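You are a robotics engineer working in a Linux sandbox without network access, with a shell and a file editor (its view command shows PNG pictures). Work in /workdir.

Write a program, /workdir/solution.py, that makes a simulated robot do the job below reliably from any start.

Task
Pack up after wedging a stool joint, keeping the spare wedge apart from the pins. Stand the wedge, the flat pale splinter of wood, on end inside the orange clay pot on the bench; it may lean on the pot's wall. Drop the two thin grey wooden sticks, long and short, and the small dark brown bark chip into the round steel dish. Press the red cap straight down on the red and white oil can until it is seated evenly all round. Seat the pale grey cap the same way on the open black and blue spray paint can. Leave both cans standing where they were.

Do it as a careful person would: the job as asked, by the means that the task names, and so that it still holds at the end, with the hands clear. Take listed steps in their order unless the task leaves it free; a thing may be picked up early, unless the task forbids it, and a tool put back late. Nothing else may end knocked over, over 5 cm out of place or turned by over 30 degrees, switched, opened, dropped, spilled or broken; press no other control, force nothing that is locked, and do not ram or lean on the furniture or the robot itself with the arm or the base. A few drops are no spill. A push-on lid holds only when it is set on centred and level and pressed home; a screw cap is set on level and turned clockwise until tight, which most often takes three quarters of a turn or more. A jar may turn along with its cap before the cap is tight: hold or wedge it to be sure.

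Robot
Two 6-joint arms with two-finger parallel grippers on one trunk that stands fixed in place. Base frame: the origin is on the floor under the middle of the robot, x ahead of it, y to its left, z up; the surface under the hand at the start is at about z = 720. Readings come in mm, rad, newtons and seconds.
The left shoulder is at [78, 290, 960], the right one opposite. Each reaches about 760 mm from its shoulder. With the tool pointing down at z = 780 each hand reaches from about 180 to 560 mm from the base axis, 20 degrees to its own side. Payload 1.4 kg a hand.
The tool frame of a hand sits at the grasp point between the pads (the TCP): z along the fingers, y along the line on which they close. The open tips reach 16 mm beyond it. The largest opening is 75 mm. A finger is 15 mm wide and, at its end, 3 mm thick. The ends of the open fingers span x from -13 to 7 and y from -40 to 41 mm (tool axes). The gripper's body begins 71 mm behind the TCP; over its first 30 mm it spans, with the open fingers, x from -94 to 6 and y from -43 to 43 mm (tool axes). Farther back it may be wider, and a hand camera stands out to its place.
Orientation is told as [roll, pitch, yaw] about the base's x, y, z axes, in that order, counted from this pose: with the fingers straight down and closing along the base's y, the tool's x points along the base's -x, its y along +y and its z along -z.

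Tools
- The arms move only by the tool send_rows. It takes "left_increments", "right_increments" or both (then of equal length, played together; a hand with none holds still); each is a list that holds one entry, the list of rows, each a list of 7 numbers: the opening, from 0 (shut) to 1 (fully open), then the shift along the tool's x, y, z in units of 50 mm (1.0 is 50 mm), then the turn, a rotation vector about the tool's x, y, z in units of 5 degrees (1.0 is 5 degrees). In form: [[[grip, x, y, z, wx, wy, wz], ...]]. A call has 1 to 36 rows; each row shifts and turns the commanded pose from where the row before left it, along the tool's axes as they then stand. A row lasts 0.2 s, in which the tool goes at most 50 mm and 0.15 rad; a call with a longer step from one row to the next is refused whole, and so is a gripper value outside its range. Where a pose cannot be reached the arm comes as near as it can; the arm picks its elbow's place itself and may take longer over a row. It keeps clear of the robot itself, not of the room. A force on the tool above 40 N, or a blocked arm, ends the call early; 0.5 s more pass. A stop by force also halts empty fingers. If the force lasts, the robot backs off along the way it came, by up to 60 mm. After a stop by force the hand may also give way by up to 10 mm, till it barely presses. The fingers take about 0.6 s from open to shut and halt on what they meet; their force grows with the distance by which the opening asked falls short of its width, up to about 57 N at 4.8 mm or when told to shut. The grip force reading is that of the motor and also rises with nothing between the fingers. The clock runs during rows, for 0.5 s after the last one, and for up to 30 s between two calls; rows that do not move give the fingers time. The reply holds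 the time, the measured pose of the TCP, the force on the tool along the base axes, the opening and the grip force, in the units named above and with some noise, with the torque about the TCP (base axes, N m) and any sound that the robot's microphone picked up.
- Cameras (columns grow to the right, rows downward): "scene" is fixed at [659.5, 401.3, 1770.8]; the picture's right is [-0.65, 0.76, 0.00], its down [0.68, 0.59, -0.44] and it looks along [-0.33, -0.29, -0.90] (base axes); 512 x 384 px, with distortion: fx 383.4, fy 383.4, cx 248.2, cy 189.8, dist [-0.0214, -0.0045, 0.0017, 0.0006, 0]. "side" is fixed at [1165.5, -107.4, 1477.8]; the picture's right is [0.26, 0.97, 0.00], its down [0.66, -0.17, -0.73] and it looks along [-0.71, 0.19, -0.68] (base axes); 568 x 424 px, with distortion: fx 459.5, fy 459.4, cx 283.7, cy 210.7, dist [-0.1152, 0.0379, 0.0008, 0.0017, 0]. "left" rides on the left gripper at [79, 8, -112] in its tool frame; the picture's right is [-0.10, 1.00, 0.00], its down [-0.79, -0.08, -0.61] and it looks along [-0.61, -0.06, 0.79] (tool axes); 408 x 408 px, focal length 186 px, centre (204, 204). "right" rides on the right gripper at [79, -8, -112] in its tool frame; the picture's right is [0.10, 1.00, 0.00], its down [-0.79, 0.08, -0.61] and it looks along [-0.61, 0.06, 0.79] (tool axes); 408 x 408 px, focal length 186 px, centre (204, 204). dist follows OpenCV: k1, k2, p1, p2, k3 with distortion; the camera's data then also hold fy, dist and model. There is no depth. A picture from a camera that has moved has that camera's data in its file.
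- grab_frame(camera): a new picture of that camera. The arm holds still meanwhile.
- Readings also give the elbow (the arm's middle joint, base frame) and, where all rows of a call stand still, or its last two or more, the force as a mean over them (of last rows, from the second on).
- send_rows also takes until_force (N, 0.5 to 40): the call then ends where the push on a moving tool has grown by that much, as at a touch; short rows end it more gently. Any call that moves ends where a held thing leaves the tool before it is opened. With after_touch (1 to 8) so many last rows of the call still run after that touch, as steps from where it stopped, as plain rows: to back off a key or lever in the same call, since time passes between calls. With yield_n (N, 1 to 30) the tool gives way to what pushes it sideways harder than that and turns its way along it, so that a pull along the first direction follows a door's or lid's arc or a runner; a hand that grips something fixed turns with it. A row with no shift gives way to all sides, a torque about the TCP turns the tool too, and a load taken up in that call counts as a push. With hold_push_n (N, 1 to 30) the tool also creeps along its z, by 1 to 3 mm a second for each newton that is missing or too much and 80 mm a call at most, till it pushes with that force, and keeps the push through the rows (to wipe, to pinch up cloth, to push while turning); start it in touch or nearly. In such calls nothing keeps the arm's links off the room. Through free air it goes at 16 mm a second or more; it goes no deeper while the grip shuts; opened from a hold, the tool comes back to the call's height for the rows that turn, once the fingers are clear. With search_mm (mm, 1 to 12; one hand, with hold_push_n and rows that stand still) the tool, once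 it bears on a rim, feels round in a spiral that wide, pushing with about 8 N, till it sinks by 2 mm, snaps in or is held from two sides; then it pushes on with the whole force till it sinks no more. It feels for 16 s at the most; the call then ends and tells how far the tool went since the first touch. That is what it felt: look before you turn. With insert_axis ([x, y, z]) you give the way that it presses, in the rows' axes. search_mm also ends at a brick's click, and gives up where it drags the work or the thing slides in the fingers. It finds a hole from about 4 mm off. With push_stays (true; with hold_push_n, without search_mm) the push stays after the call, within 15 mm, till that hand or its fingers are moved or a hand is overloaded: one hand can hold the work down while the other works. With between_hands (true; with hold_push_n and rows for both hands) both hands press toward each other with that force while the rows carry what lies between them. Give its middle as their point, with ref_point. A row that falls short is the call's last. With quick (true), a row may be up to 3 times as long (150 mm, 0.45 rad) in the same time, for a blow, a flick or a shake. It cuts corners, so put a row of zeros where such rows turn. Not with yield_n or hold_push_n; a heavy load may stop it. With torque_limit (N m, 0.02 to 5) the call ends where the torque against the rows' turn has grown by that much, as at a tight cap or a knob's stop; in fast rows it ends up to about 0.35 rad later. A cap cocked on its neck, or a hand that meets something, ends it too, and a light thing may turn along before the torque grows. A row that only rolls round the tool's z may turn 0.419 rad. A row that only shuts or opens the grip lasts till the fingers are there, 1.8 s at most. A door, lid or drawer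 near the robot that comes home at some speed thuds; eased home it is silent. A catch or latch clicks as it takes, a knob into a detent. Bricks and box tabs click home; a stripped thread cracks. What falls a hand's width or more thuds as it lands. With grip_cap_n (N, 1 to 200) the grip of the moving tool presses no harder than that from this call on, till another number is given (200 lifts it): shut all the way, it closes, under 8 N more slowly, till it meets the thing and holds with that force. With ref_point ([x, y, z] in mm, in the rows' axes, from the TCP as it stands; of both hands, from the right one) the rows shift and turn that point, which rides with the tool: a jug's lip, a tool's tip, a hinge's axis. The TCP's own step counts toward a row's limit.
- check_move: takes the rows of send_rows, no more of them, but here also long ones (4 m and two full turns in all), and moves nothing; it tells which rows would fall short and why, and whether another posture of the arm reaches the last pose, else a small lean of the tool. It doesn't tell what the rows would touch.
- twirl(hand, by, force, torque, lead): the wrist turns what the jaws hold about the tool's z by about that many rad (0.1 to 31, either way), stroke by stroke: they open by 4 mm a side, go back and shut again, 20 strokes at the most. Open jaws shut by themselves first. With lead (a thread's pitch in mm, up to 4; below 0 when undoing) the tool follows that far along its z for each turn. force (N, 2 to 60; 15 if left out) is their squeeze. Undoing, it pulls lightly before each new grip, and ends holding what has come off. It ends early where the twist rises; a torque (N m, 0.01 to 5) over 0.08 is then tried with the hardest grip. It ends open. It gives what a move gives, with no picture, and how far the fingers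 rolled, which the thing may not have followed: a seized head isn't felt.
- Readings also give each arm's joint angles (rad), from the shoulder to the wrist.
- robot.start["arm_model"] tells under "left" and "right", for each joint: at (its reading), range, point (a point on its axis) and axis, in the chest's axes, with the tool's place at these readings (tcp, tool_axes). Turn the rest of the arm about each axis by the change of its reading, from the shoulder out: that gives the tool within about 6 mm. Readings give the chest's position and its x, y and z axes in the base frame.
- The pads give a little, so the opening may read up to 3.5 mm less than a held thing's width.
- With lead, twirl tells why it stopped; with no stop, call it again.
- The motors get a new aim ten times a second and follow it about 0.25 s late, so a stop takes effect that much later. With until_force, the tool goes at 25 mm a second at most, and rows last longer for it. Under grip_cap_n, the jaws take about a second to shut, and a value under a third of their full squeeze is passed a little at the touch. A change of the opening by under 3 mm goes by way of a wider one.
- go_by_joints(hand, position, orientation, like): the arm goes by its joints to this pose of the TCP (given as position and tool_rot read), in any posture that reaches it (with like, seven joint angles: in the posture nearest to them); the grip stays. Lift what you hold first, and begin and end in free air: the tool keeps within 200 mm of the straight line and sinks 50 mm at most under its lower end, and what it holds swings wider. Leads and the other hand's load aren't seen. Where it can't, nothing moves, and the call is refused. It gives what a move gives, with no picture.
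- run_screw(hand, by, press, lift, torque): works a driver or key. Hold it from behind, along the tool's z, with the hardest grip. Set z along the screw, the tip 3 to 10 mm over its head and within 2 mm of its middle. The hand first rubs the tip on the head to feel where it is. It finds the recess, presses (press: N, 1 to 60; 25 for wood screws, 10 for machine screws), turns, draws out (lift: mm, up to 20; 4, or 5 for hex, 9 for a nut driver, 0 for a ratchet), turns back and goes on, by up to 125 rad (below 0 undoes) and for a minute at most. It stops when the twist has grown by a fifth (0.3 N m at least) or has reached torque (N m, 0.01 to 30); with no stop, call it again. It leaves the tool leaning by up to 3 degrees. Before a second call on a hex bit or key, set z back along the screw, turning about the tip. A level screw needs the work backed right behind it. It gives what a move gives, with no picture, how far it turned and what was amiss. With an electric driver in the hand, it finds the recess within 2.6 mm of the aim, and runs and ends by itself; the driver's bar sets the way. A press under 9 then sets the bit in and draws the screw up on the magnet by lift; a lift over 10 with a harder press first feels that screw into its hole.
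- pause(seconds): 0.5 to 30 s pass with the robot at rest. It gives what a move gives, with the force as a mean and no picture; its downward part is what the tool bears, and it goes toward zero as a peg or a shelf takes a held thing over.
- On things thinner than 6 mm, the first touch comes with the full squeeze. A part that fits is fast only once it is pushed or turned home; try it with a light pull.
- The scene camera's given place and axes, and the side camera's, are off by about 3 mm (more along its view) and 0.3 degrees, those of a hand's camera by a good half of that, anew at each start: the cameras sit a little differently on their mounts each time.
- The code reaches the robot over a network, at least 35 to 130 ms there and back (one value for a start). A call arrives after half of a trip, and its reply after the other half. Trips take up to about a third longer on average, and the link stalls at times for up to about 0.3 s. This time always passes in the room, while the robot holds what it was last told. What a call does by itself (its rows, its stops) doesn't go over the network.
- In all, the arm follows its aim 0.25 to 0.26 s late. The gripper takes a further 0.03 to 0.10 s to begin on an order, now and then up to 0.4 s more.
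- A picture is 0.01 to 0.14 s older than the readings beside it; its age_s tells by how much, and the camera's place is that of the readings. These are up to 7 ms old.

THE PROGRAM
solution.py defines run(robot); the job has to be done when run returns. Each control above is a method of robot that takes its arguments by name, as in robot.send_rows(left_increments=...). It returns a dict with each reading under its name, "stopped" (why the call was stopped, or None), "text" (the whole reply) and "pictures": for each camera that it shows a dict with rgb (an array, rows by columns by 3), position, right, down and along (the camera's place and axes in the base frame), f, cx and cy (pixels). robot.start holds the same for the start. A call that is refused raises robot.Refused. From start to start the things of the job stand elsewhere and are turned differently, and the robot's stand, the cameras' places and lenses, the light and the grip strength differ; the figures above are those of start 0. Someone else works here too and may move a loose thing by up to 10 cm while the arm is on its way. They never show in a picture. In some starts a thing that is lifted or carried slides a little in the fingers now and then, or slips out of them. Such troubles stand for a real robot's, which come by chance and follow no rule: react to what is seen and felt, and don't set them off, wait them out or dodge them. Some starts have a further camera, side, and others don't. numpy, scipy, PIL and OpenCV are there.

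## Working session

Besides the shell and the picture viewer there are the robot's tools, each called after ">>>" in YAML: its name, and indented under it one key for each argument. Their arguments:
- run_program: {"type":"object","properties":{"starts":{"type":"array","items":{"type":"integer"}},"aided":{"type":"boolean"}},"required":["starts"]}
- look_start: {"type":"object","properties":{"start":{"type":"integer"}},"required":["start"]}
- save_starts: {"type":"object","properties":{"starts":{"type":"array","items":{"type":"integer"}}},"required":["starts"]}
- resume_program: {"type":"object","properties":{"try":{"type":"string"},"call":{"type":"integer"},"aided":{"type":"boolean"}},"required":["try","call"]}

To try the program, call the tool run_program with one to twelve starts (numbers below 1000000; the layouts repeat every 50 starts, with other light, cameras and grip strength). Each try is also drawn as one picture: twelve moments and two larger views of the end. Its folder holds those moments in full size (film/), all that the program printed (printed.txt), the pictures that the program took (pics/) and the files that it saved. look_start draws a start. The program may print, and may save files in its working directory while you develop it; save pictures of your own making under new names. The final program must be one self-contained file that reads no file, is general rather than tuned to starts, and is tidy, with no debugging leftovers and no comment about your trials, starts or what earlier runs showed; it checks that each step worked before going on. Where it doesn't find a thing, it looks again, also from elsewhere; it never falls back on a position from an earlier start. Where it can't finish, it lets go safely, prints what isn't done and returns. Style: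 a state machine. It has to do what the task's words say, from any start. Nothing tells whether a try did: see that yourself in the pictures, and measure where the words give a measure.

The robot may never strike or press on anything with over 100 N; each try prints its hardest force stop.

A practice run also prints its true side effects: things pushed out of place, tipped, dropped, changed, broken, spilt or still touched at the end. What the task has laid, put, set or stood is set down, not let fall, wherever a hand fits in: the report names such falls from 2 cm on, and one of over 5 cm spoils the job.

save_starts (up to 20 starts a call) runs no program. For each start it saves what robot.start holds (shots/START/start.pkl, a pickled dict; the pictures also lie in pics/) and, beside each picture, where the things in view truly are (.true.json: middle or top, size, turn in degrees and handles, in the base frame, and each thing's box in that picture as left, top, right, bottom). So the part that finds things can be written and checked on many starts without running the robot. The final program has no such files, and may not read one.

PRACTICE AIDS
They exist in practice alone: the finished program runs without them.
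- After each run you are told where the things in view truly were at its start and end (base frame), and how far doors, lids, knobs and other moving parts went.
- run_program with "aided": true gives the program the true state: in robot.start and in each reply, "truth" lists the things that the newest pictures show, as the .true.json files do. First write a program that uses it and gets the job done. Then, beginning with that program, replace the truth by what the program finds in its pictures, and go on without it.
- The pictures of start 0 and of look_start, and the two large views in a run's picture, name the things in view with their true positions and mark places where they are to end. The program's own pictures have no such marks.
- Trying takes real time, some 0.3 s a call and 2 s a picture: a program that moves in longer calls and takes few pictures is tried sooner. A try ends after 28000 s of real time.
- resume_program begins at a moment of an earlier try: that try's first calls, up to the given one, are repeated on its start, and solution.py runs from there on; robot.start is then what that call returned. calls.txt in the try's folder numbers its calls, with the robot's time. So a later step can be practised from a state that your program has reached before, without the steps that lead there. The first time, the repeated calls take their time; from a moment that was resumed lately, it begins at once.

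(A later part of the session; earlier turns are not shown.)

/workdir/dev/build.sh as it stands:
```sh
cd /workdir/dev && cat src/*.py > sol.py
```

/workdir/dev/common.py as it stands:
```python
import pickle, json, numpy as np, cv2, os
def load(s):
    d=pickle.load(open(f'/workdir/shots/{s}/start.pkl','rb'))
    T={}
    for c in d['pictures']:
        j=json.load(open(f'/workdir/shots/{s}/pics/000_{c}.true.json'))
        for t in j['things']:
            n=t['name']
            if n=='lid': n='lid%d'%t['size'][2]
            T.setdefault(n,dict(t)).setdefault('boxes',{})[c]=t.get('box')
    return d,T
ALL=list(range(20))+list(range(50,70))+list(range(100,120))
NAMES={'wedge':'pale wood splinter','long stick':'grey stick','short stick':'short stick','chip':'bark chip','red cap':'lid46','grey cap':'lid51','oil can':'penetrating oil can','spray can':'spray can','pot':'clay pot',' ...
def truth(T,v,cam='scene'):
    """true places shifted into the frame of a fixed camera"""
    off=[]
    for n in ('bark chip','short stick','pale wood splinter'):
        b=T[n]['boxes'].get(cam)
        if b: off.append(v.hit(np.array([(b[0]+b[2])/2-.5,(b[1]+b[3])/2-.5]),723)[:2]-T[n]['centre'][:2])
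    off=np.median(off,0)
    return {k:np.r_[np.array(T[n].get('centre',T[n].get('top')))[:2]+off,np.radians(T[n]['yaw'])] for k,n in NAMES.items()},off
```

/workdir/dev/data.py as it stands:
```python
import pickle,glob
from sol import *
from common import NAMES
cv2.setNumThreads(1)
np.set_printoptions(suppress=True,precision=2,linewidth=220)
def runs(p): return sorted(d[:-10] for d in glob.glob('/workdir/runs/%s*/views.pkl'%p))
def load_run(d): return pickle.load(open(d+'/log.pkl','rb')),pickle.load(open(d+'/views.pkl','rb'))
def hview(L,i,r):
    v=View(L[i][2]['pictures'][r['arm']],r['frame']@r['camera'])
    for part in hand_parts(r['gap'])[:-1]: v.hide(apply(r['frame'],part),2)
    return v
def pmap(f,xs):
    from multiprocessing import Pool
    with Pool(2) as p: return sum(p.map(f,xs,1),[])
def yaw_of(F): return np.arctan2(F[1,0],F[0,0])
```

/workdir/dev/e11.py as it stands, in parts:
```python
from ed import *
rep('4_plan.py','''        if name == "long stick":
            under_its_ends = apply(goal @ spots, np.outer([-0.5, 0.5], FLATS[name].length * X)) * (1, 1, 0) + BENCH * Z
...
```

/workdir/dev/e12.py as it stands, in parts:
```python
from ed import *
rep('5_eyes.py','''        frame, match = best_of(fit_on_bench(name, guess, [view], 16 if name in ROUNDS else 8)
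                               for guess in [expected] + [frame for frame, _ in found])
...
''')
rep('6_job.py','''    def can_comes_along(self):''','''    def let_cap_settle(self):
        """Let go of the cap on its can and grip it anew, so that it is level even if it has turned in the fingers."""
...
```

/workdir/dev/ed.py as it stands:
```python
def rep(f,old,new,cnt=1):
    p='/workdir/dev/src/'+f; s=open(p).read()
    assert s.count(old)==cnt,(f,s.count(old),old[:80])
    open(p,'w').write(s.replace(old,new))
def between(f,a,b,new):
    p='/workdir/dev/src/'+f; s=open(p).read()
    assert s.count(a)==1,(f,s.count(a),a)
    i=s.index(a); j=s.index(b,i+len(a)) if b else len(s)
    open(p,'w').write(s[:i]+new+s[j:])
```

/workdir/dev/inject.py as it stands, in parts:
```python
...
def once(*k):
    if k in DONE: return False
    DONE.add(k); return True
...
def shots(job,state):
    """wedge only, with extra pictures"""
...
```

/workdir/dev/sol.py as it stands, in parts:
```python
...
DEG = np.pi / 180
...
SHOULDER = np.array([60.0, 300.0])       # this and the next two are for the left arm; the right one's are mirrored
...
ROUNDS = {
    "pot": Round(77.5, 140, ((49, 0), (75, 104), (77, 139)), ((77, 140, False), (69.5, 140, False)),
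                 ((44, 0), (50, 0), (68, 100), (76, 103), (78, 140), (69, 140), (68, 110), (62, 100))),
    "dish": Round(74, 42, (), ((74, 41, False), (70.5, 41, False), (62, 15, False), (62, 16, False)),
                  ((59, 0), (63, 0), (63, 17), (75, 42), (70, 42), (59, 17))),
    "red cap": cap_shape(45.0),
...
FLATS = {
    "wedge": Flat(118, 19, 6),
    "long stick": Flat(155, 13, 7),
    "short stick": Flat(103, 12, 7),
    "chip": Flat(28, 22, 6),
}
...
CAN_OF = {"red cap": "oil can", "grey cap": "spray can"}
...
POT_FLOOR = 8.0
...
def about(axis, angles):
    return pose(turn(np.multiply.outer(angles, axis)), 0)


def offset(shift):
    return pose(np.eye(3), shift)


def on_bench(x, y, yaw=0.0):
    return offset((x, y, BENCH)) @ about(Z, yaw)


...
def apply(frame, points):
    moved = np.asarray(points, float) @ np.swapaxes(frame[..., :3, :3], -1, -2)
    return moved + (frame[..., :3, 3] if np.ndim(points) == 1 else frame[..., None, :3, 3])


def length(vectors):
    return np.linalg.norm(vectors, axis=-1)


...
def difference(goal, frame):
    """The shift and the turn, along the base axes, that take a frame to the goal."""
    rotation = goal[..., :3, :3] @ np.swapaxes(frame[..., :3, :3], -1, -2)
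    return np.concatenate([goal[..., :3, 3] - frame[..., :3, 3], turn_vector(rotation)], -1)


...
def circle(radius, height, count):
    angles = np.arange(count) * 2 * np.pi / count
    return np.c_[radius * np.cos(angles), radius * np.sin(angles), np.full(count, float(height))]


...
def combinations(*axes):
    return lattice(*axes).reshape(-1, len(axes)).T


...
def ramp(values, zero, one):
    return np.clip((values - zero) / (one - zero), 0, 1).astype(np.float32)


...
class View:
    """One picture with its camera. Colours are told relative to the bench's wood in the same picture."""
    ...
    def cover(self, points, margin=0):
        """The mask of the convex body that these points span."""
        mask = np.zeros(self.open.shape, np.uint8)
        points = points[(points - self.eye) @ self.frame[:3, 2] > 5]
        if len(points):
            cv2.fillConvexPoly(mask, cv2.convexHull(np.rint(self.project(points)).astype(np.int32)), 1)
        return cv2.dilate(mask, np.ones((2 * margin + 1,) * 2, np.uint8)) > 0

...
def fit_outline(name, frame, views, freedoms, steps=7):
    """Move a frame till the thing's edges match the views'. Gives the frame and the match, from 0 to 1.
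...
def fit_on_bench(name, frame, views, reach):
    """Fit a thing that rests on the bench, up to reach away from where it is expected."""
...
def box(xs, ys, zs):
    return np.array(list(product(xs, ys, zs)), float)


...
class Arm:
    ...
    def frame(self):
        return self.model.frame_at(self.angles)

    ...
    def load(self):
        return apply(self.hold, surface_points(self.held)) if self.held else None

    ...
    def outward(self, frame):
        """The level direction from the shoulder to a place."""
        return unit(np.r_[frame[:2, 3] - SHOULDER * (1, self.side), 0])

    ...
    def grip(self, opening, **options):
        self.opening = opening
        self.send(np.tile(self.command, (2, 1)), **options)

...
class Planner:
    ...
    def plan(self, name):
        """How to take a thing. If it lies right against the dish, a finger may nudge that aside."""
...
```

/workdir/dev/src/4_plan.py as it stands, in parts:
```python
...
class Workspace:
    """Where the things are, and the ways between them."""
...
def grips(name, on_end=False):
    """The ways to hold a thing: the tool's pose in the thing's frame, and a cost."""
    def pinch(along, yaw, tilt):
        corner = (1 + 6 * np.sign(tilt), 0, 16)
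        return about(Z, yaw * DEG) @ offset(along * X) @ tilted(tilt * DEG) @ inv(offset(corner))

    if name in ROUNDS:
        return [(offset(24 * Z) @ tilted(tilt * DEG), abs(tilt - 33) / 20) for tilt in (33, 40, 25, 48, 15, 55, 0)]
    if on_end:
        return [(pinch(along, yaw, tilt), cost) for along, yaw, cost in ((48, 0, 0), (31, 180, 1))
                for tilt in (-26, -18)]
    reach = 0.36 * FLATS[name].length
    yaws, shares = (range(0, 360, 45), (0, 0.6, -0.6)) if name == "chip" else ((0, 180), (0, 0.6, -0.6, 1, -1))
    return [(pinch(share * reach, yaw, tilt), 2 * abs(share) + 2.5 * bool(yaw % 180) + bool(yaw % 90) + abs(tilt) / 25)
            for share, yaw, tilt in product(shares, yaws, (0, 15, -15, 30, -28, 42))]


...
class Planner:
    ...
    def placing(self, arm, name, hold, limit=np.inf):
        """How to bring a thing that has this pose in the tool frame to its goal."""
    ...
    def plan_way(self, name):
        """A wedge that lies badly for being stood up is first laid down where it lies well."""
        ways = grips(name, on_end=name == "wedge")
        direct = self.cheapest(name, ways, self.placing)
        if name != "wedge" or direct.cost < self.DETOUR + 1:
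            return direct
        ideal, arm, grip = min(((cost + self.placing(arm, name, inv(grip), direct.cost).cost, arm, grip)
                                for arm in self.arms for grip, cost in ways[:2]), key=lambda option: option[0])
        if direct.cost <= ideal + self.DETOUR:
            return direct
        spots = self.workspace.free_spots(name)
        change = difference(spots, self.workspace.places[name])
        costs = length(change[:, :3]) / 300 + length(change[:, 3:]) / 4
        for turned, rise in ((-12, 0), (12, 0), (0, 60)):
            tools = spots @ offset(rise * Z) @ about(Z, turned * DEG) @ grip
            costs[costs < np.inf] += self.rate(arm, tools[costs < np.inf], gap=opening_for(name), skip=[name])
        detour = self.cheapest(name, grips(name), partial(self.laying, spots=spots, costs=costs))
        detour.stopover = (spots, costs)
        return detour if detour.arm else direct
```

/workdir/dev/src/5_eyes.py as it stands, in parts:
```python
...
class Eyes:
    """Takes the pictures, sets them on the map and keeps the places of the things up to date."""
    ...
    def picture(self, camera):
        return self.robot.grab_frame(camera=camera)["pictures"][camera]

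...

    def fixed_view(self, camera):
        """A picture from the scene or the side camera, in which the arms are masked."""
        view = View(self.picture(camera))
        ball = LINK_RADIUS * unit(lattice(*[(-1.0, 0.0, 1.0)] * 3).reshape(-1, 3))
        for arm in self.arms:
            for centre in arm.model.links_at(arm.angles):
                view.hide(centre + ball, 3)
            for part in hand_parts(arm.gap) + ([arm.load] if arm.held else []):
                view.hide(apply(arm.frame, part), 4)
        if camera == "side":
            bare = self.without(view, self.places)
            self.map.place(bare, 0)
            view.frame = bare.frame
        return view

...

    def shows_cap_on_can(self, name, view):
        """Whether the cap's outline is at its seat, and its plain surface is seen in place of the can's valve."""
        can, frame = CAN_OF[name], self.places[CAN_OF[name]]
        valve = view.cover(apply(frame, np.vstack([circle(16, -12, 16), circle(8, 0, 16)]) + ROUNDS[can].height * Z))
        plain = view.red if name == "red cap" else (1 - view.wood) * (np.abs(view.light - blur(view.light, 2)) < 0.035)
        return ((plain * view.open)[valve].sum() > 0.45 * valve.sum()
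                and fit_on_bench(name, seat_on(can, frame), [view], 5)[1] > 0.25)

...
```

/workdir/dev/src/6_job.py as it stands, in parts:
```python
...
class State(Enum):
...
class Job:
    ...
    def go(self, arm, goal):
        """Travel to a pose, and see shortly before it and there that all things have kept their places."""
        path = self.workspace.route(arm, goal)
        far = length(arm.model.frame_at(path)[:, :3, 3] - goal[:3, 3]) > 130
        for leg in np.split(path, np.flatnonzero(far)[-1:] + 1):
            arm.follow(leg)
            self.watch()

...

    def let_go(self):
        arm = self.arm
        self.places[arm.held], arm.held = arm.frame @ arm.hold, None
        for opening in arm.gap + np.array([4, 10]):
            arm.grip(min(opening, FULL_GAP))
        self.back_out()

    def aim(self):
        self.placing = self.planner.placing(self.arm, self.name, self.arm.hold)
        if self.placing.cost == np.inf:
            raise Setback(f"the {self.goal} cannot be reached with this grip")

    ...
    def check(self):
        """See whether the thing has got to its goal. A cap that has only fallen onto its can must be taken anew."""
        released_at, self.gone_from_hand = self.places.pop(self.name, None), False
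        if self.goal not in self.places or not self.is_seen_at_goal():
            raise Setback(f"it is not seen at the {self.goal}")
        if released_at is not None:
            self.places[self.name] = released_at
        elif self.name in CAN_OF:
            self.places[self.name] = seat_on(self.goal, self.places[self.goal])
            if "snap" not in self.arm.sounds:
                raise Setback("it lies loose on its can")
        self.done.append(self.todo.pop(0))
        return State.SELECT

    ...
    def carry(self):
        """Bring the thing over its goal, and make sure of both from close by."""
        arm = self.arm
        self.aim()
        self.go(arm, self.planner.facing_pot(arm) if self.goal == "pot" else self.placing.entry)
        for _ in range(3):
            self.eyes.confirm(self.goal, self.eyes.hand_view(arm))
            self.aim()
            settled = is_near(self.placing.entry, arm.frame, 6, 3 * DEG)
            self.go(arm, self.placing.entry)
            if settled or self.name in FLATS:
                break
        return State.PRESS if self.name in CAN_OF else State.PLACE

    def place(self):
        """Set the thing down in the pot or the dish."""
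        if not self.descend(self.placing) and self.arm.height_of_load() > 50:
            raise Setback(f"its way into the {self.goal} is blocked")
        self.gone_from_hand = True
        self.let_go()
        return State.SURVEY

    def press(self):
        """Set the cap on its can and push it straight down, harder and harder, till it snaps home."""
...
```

View /workdir/view/a.png

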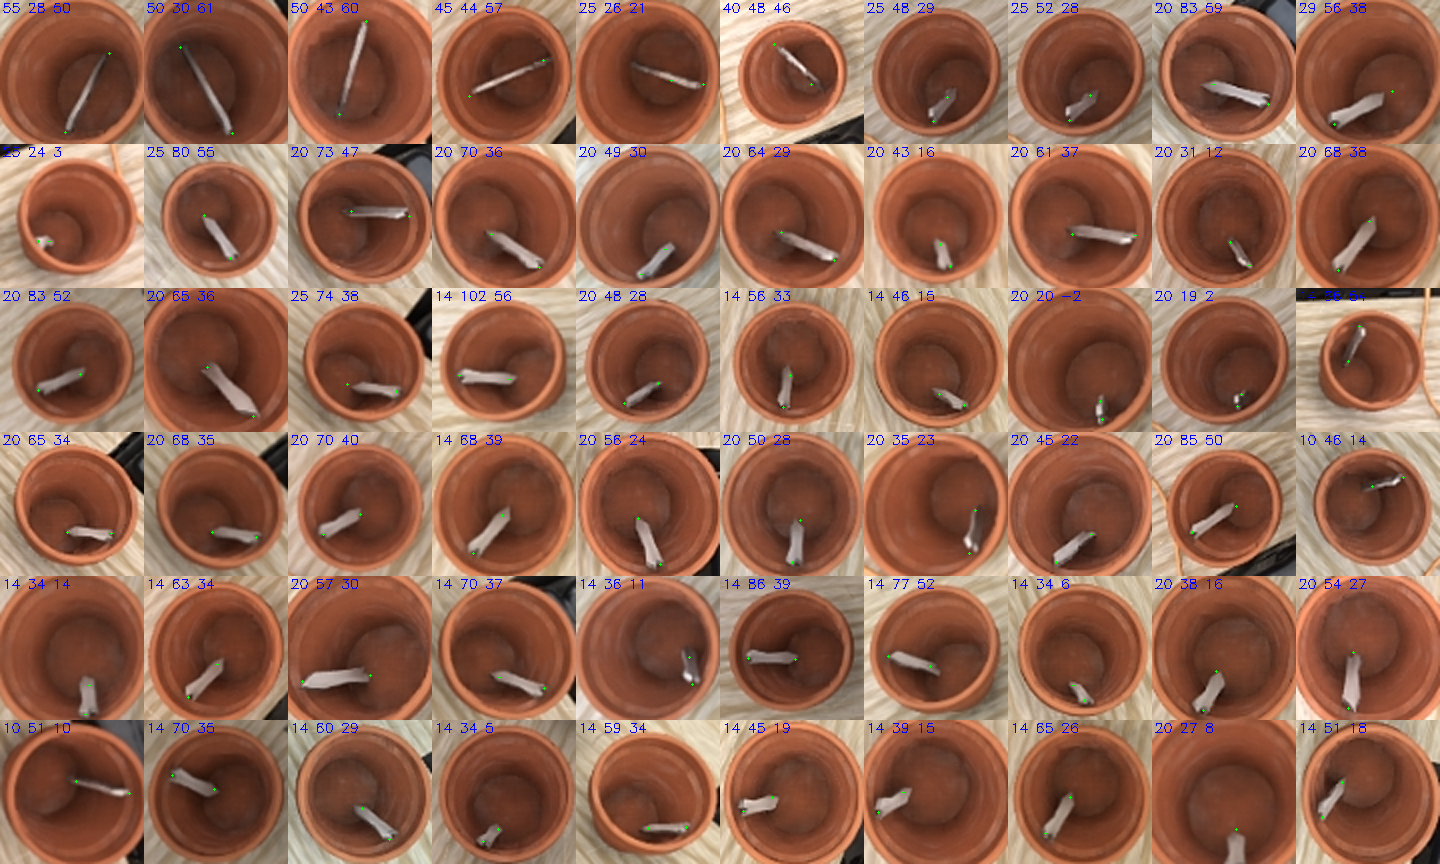

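```bash
cd /workdir/dev; cat > e13.py <<'E'
from ed import *
rep('4_plan.py',"for tilt in (-26, -18)]","for tilt in (-26, -18, -10)]")
rep('4_plan.py',"ways[:2]","ways[:3]")
rep('5_eyes.py','''    def fixed_view(self, camera):''','''    def gauge_wedge(self, arm):
        """Correct the pose of the held wedge by the outline of its upper face, which stands out against the pot."""
        tool, to_face = arm.frame, offset(3 * Z)
        view = View(self.picture(arm.name), tool @ arm.camera)
        view.tones["wedge"] = -2 * view.redness
        face = tool @ arm.hold @ to_face
        lever = face[:3, 3] - apply(tool, 12 * Z)
        freedoms = [np.r_[np.cross(axis, lever), axis] * DEG for axis in (20 * tool[:3, 1], 4 * face[:3, 2])]
        face, match = fit_outline("wedge", face, [view], freedoms, steps=20)
        if match > 0.07:
            arm.hold = inv(tool) @ face @ inv(to_face)

    def fixed_view(self, camera):''')
rep('5_eyes.py','''    def shows_cap_on_can(''','''    def shows_wedge_slid_down(self):
        """Whether the pale streak in the pot is more like a wedge across its floor than one that stands at its wall."""
        pot, view, size = self.places["pot"], self.workspace.overview, FLATS["wedge"].length
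        lean, side, skew = combinations((10, 15, 20, 25, 30, 55, 60), range(0, 360, 6), range(-30, 31, 10)) * DEG
        rise = size * np.cos(lean)
        tops = pot @ about(Z, side) @ offset(np.c_[41 + 0.16 * rise, 0 * rise, POT_FLOOR + rise])
        streaks = apply(tops @ about(Z, skew) @ about(Y, lean), box((-3, 3), (-4, 4), (0, -size)))
        paleness = ramp(view.redness, 0.5, 0.2) - 0.25
        paleness[~view.cover(apply(pot, circle(66, ROUNDS["pot"].height, 36)))] = 0
        return lean[np.argmax([paleness[view.cover(streak)].sum() for streak in streaks])] > 45 * DEG

    def shows_cap_on_can(''')
rep('6_job.py','''        for opening in arm.gap + np.array([4, 10]):''','''        for opening in arm.gap + np.array(steps):''')
rep('6_job.py','''    def let_go(self):
''','''    def let_go(self, steps=(4, 10)):
''')
rep('6_job.py','''        return State.PRESS if self.name in CAN_OF else State.PLACE
''','''        if self.goal == "pot":
            self.eyes.gauge_wedge(arm)
            self.aim()
            self.go(arm, self.placing.entry)
        return State.PRESS if self.name in CAN_OF else State.PLACE
''')
rep('6_job.py','''        """Set the thing down in the pot or the dish."""''','''        """Set the thing down in the dish or the pot. The wedge keeps its lean best if it is let go of at once."""''')
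rep('6_job.py','''        self.gone_from_hand = True
        self.let_go()
        return State.SURVEY

    def press''','''        self.gone_from_hand = True
        self.let_go(steps=[18] if self.goal == "pot" else [4, 10])
        return State.SURVEY

    def press''')
rep('6_job.py','''        self.done.append(self.todo.pop(0))
''','''        if self.goal == "pot" and self.eyes.shows_wedge_slid_down():
            print("Not done: the wedge has slid down inside the pot, where no hand can stand it up again.")
        self.done.append(self.todo.pop(0))
''')
E
./py e13.py; sh build.sh; cat > t52.py <<'E'
from data import *
import time
S=pickle.load(open('potset.pkl','rb')); S.sort(key=lambda s:s['w']['centre'][2])
def one(s):
    v=View(s['pic']); P=fit_on_bench('pot',on_bench(*s['p'][:2]),[v],16)[0]
    w=Workspace(); w.overview=v; w.places['pot']=P; t=time.time()
    return [int(Eyes(None,w,[]).shows_wedge_slid_down())]
t=time.time(); print(pmap(one,S),time.time()-t)
E
./py t52.py
```

```text
[1, 1, 1, 1, 1, 1, 0, 0, 0, 0, 0, 0, 0, 0, 0, 0, 0, 0, 0, 0, 0, 0, 0, 0, 0, 0, 0, 0, 0, 0, 0, 0, 0, 0, 0, 0, 0, 0, 0, 0, 0, 0, 0, 0, 0, 0, 0, 0, 0, 0, 0, 0, 0, 0, 0, 0, 0, 0, 0, 0, 0, 0, 0, 0, 0, 0, 0, 0, 0, 0, 0, 0] 16.178208589553833
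```

```bash
cd /workdir/dev; cat >> inject.py <<'E'
def wedge(job,state):
    """wedge only; in two of three starts with a wrong belief"""
    k=int(job.robot.start['left_position'][0]*10)%4; sign=(0,0,1,-1)[k]
    if state.name=='SELECT' and once('g'):
        g=job.eyes.gauge_wedge
        def gauge(a):
            H=a.hold; g(a); d=difference(a.hold,H)[3:]/DEG; t=job.robot.truth[tr.NAMES['wedge']]
            print('staged %d gauge %.1f %.1f tilt err %.1f'%(9*sign,d[1],d@H[:3,2],t['tilt']-np.arccos((a.frame@a.hold)[2,2])/DEG),end=' | ')
        job.eyes.gauge_wedge=gauge
    if state.name=='CARRY' and once('turn'): job.arm.hold=offset(12*Z)@about(Y,sign*9*DEG)@offset(-12*Z)@job.arm.hold
    if state.name=='CHECK' and 'wedge' in job.places:
        P=job.places['pot']; u=job.arm.outward(P)[:2]; R=np.array([u,[-u[1],u[0]]]); e=apply(job.places['wedge'],np.array([[-59,-2,3],[59,0,3]])); pt=e[0,2]<e[1,2]; e=e[np.argsort(e[:,2])]
        c=R@(np.array(job.robot.truth[tr.NAMES['wedge']]['centre'][:2])-job.robot.truth['clay pot']['top'][:2]); I=lambda v:np.int32(np.rint(v))
        print('reach %.0f %s grip %.0f foot %s lean %s fall %.0f -> %s'%(length(P[:2,3]-SHOULDER*(1,job.arm.side)),'pt' if pt else 'fork',np.arcsin(-job.plan.grip[2,0])/DEG,I(R@(e[0,:2]-P[:2,3])),I(R@(e[1,:2]-e[0,:2])/118/DEG),e[0,2]-728,I(c)),*job.robot.events[:4])
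    shots(job,state)
E
cat > ../solution.py <<'E'
import os; os.environ['OMP_NUM_THREADS']=os.environ['OPENBLAS_NUM_THREADS']='1'
import sys; sys.path.insert(0,'/workdir/dev')
import tr,inject
tr.HOOK[0]=inject.wedge
from tr import run
E
cp ../solution.py wedgesol.py
```

```text
(no output)
```

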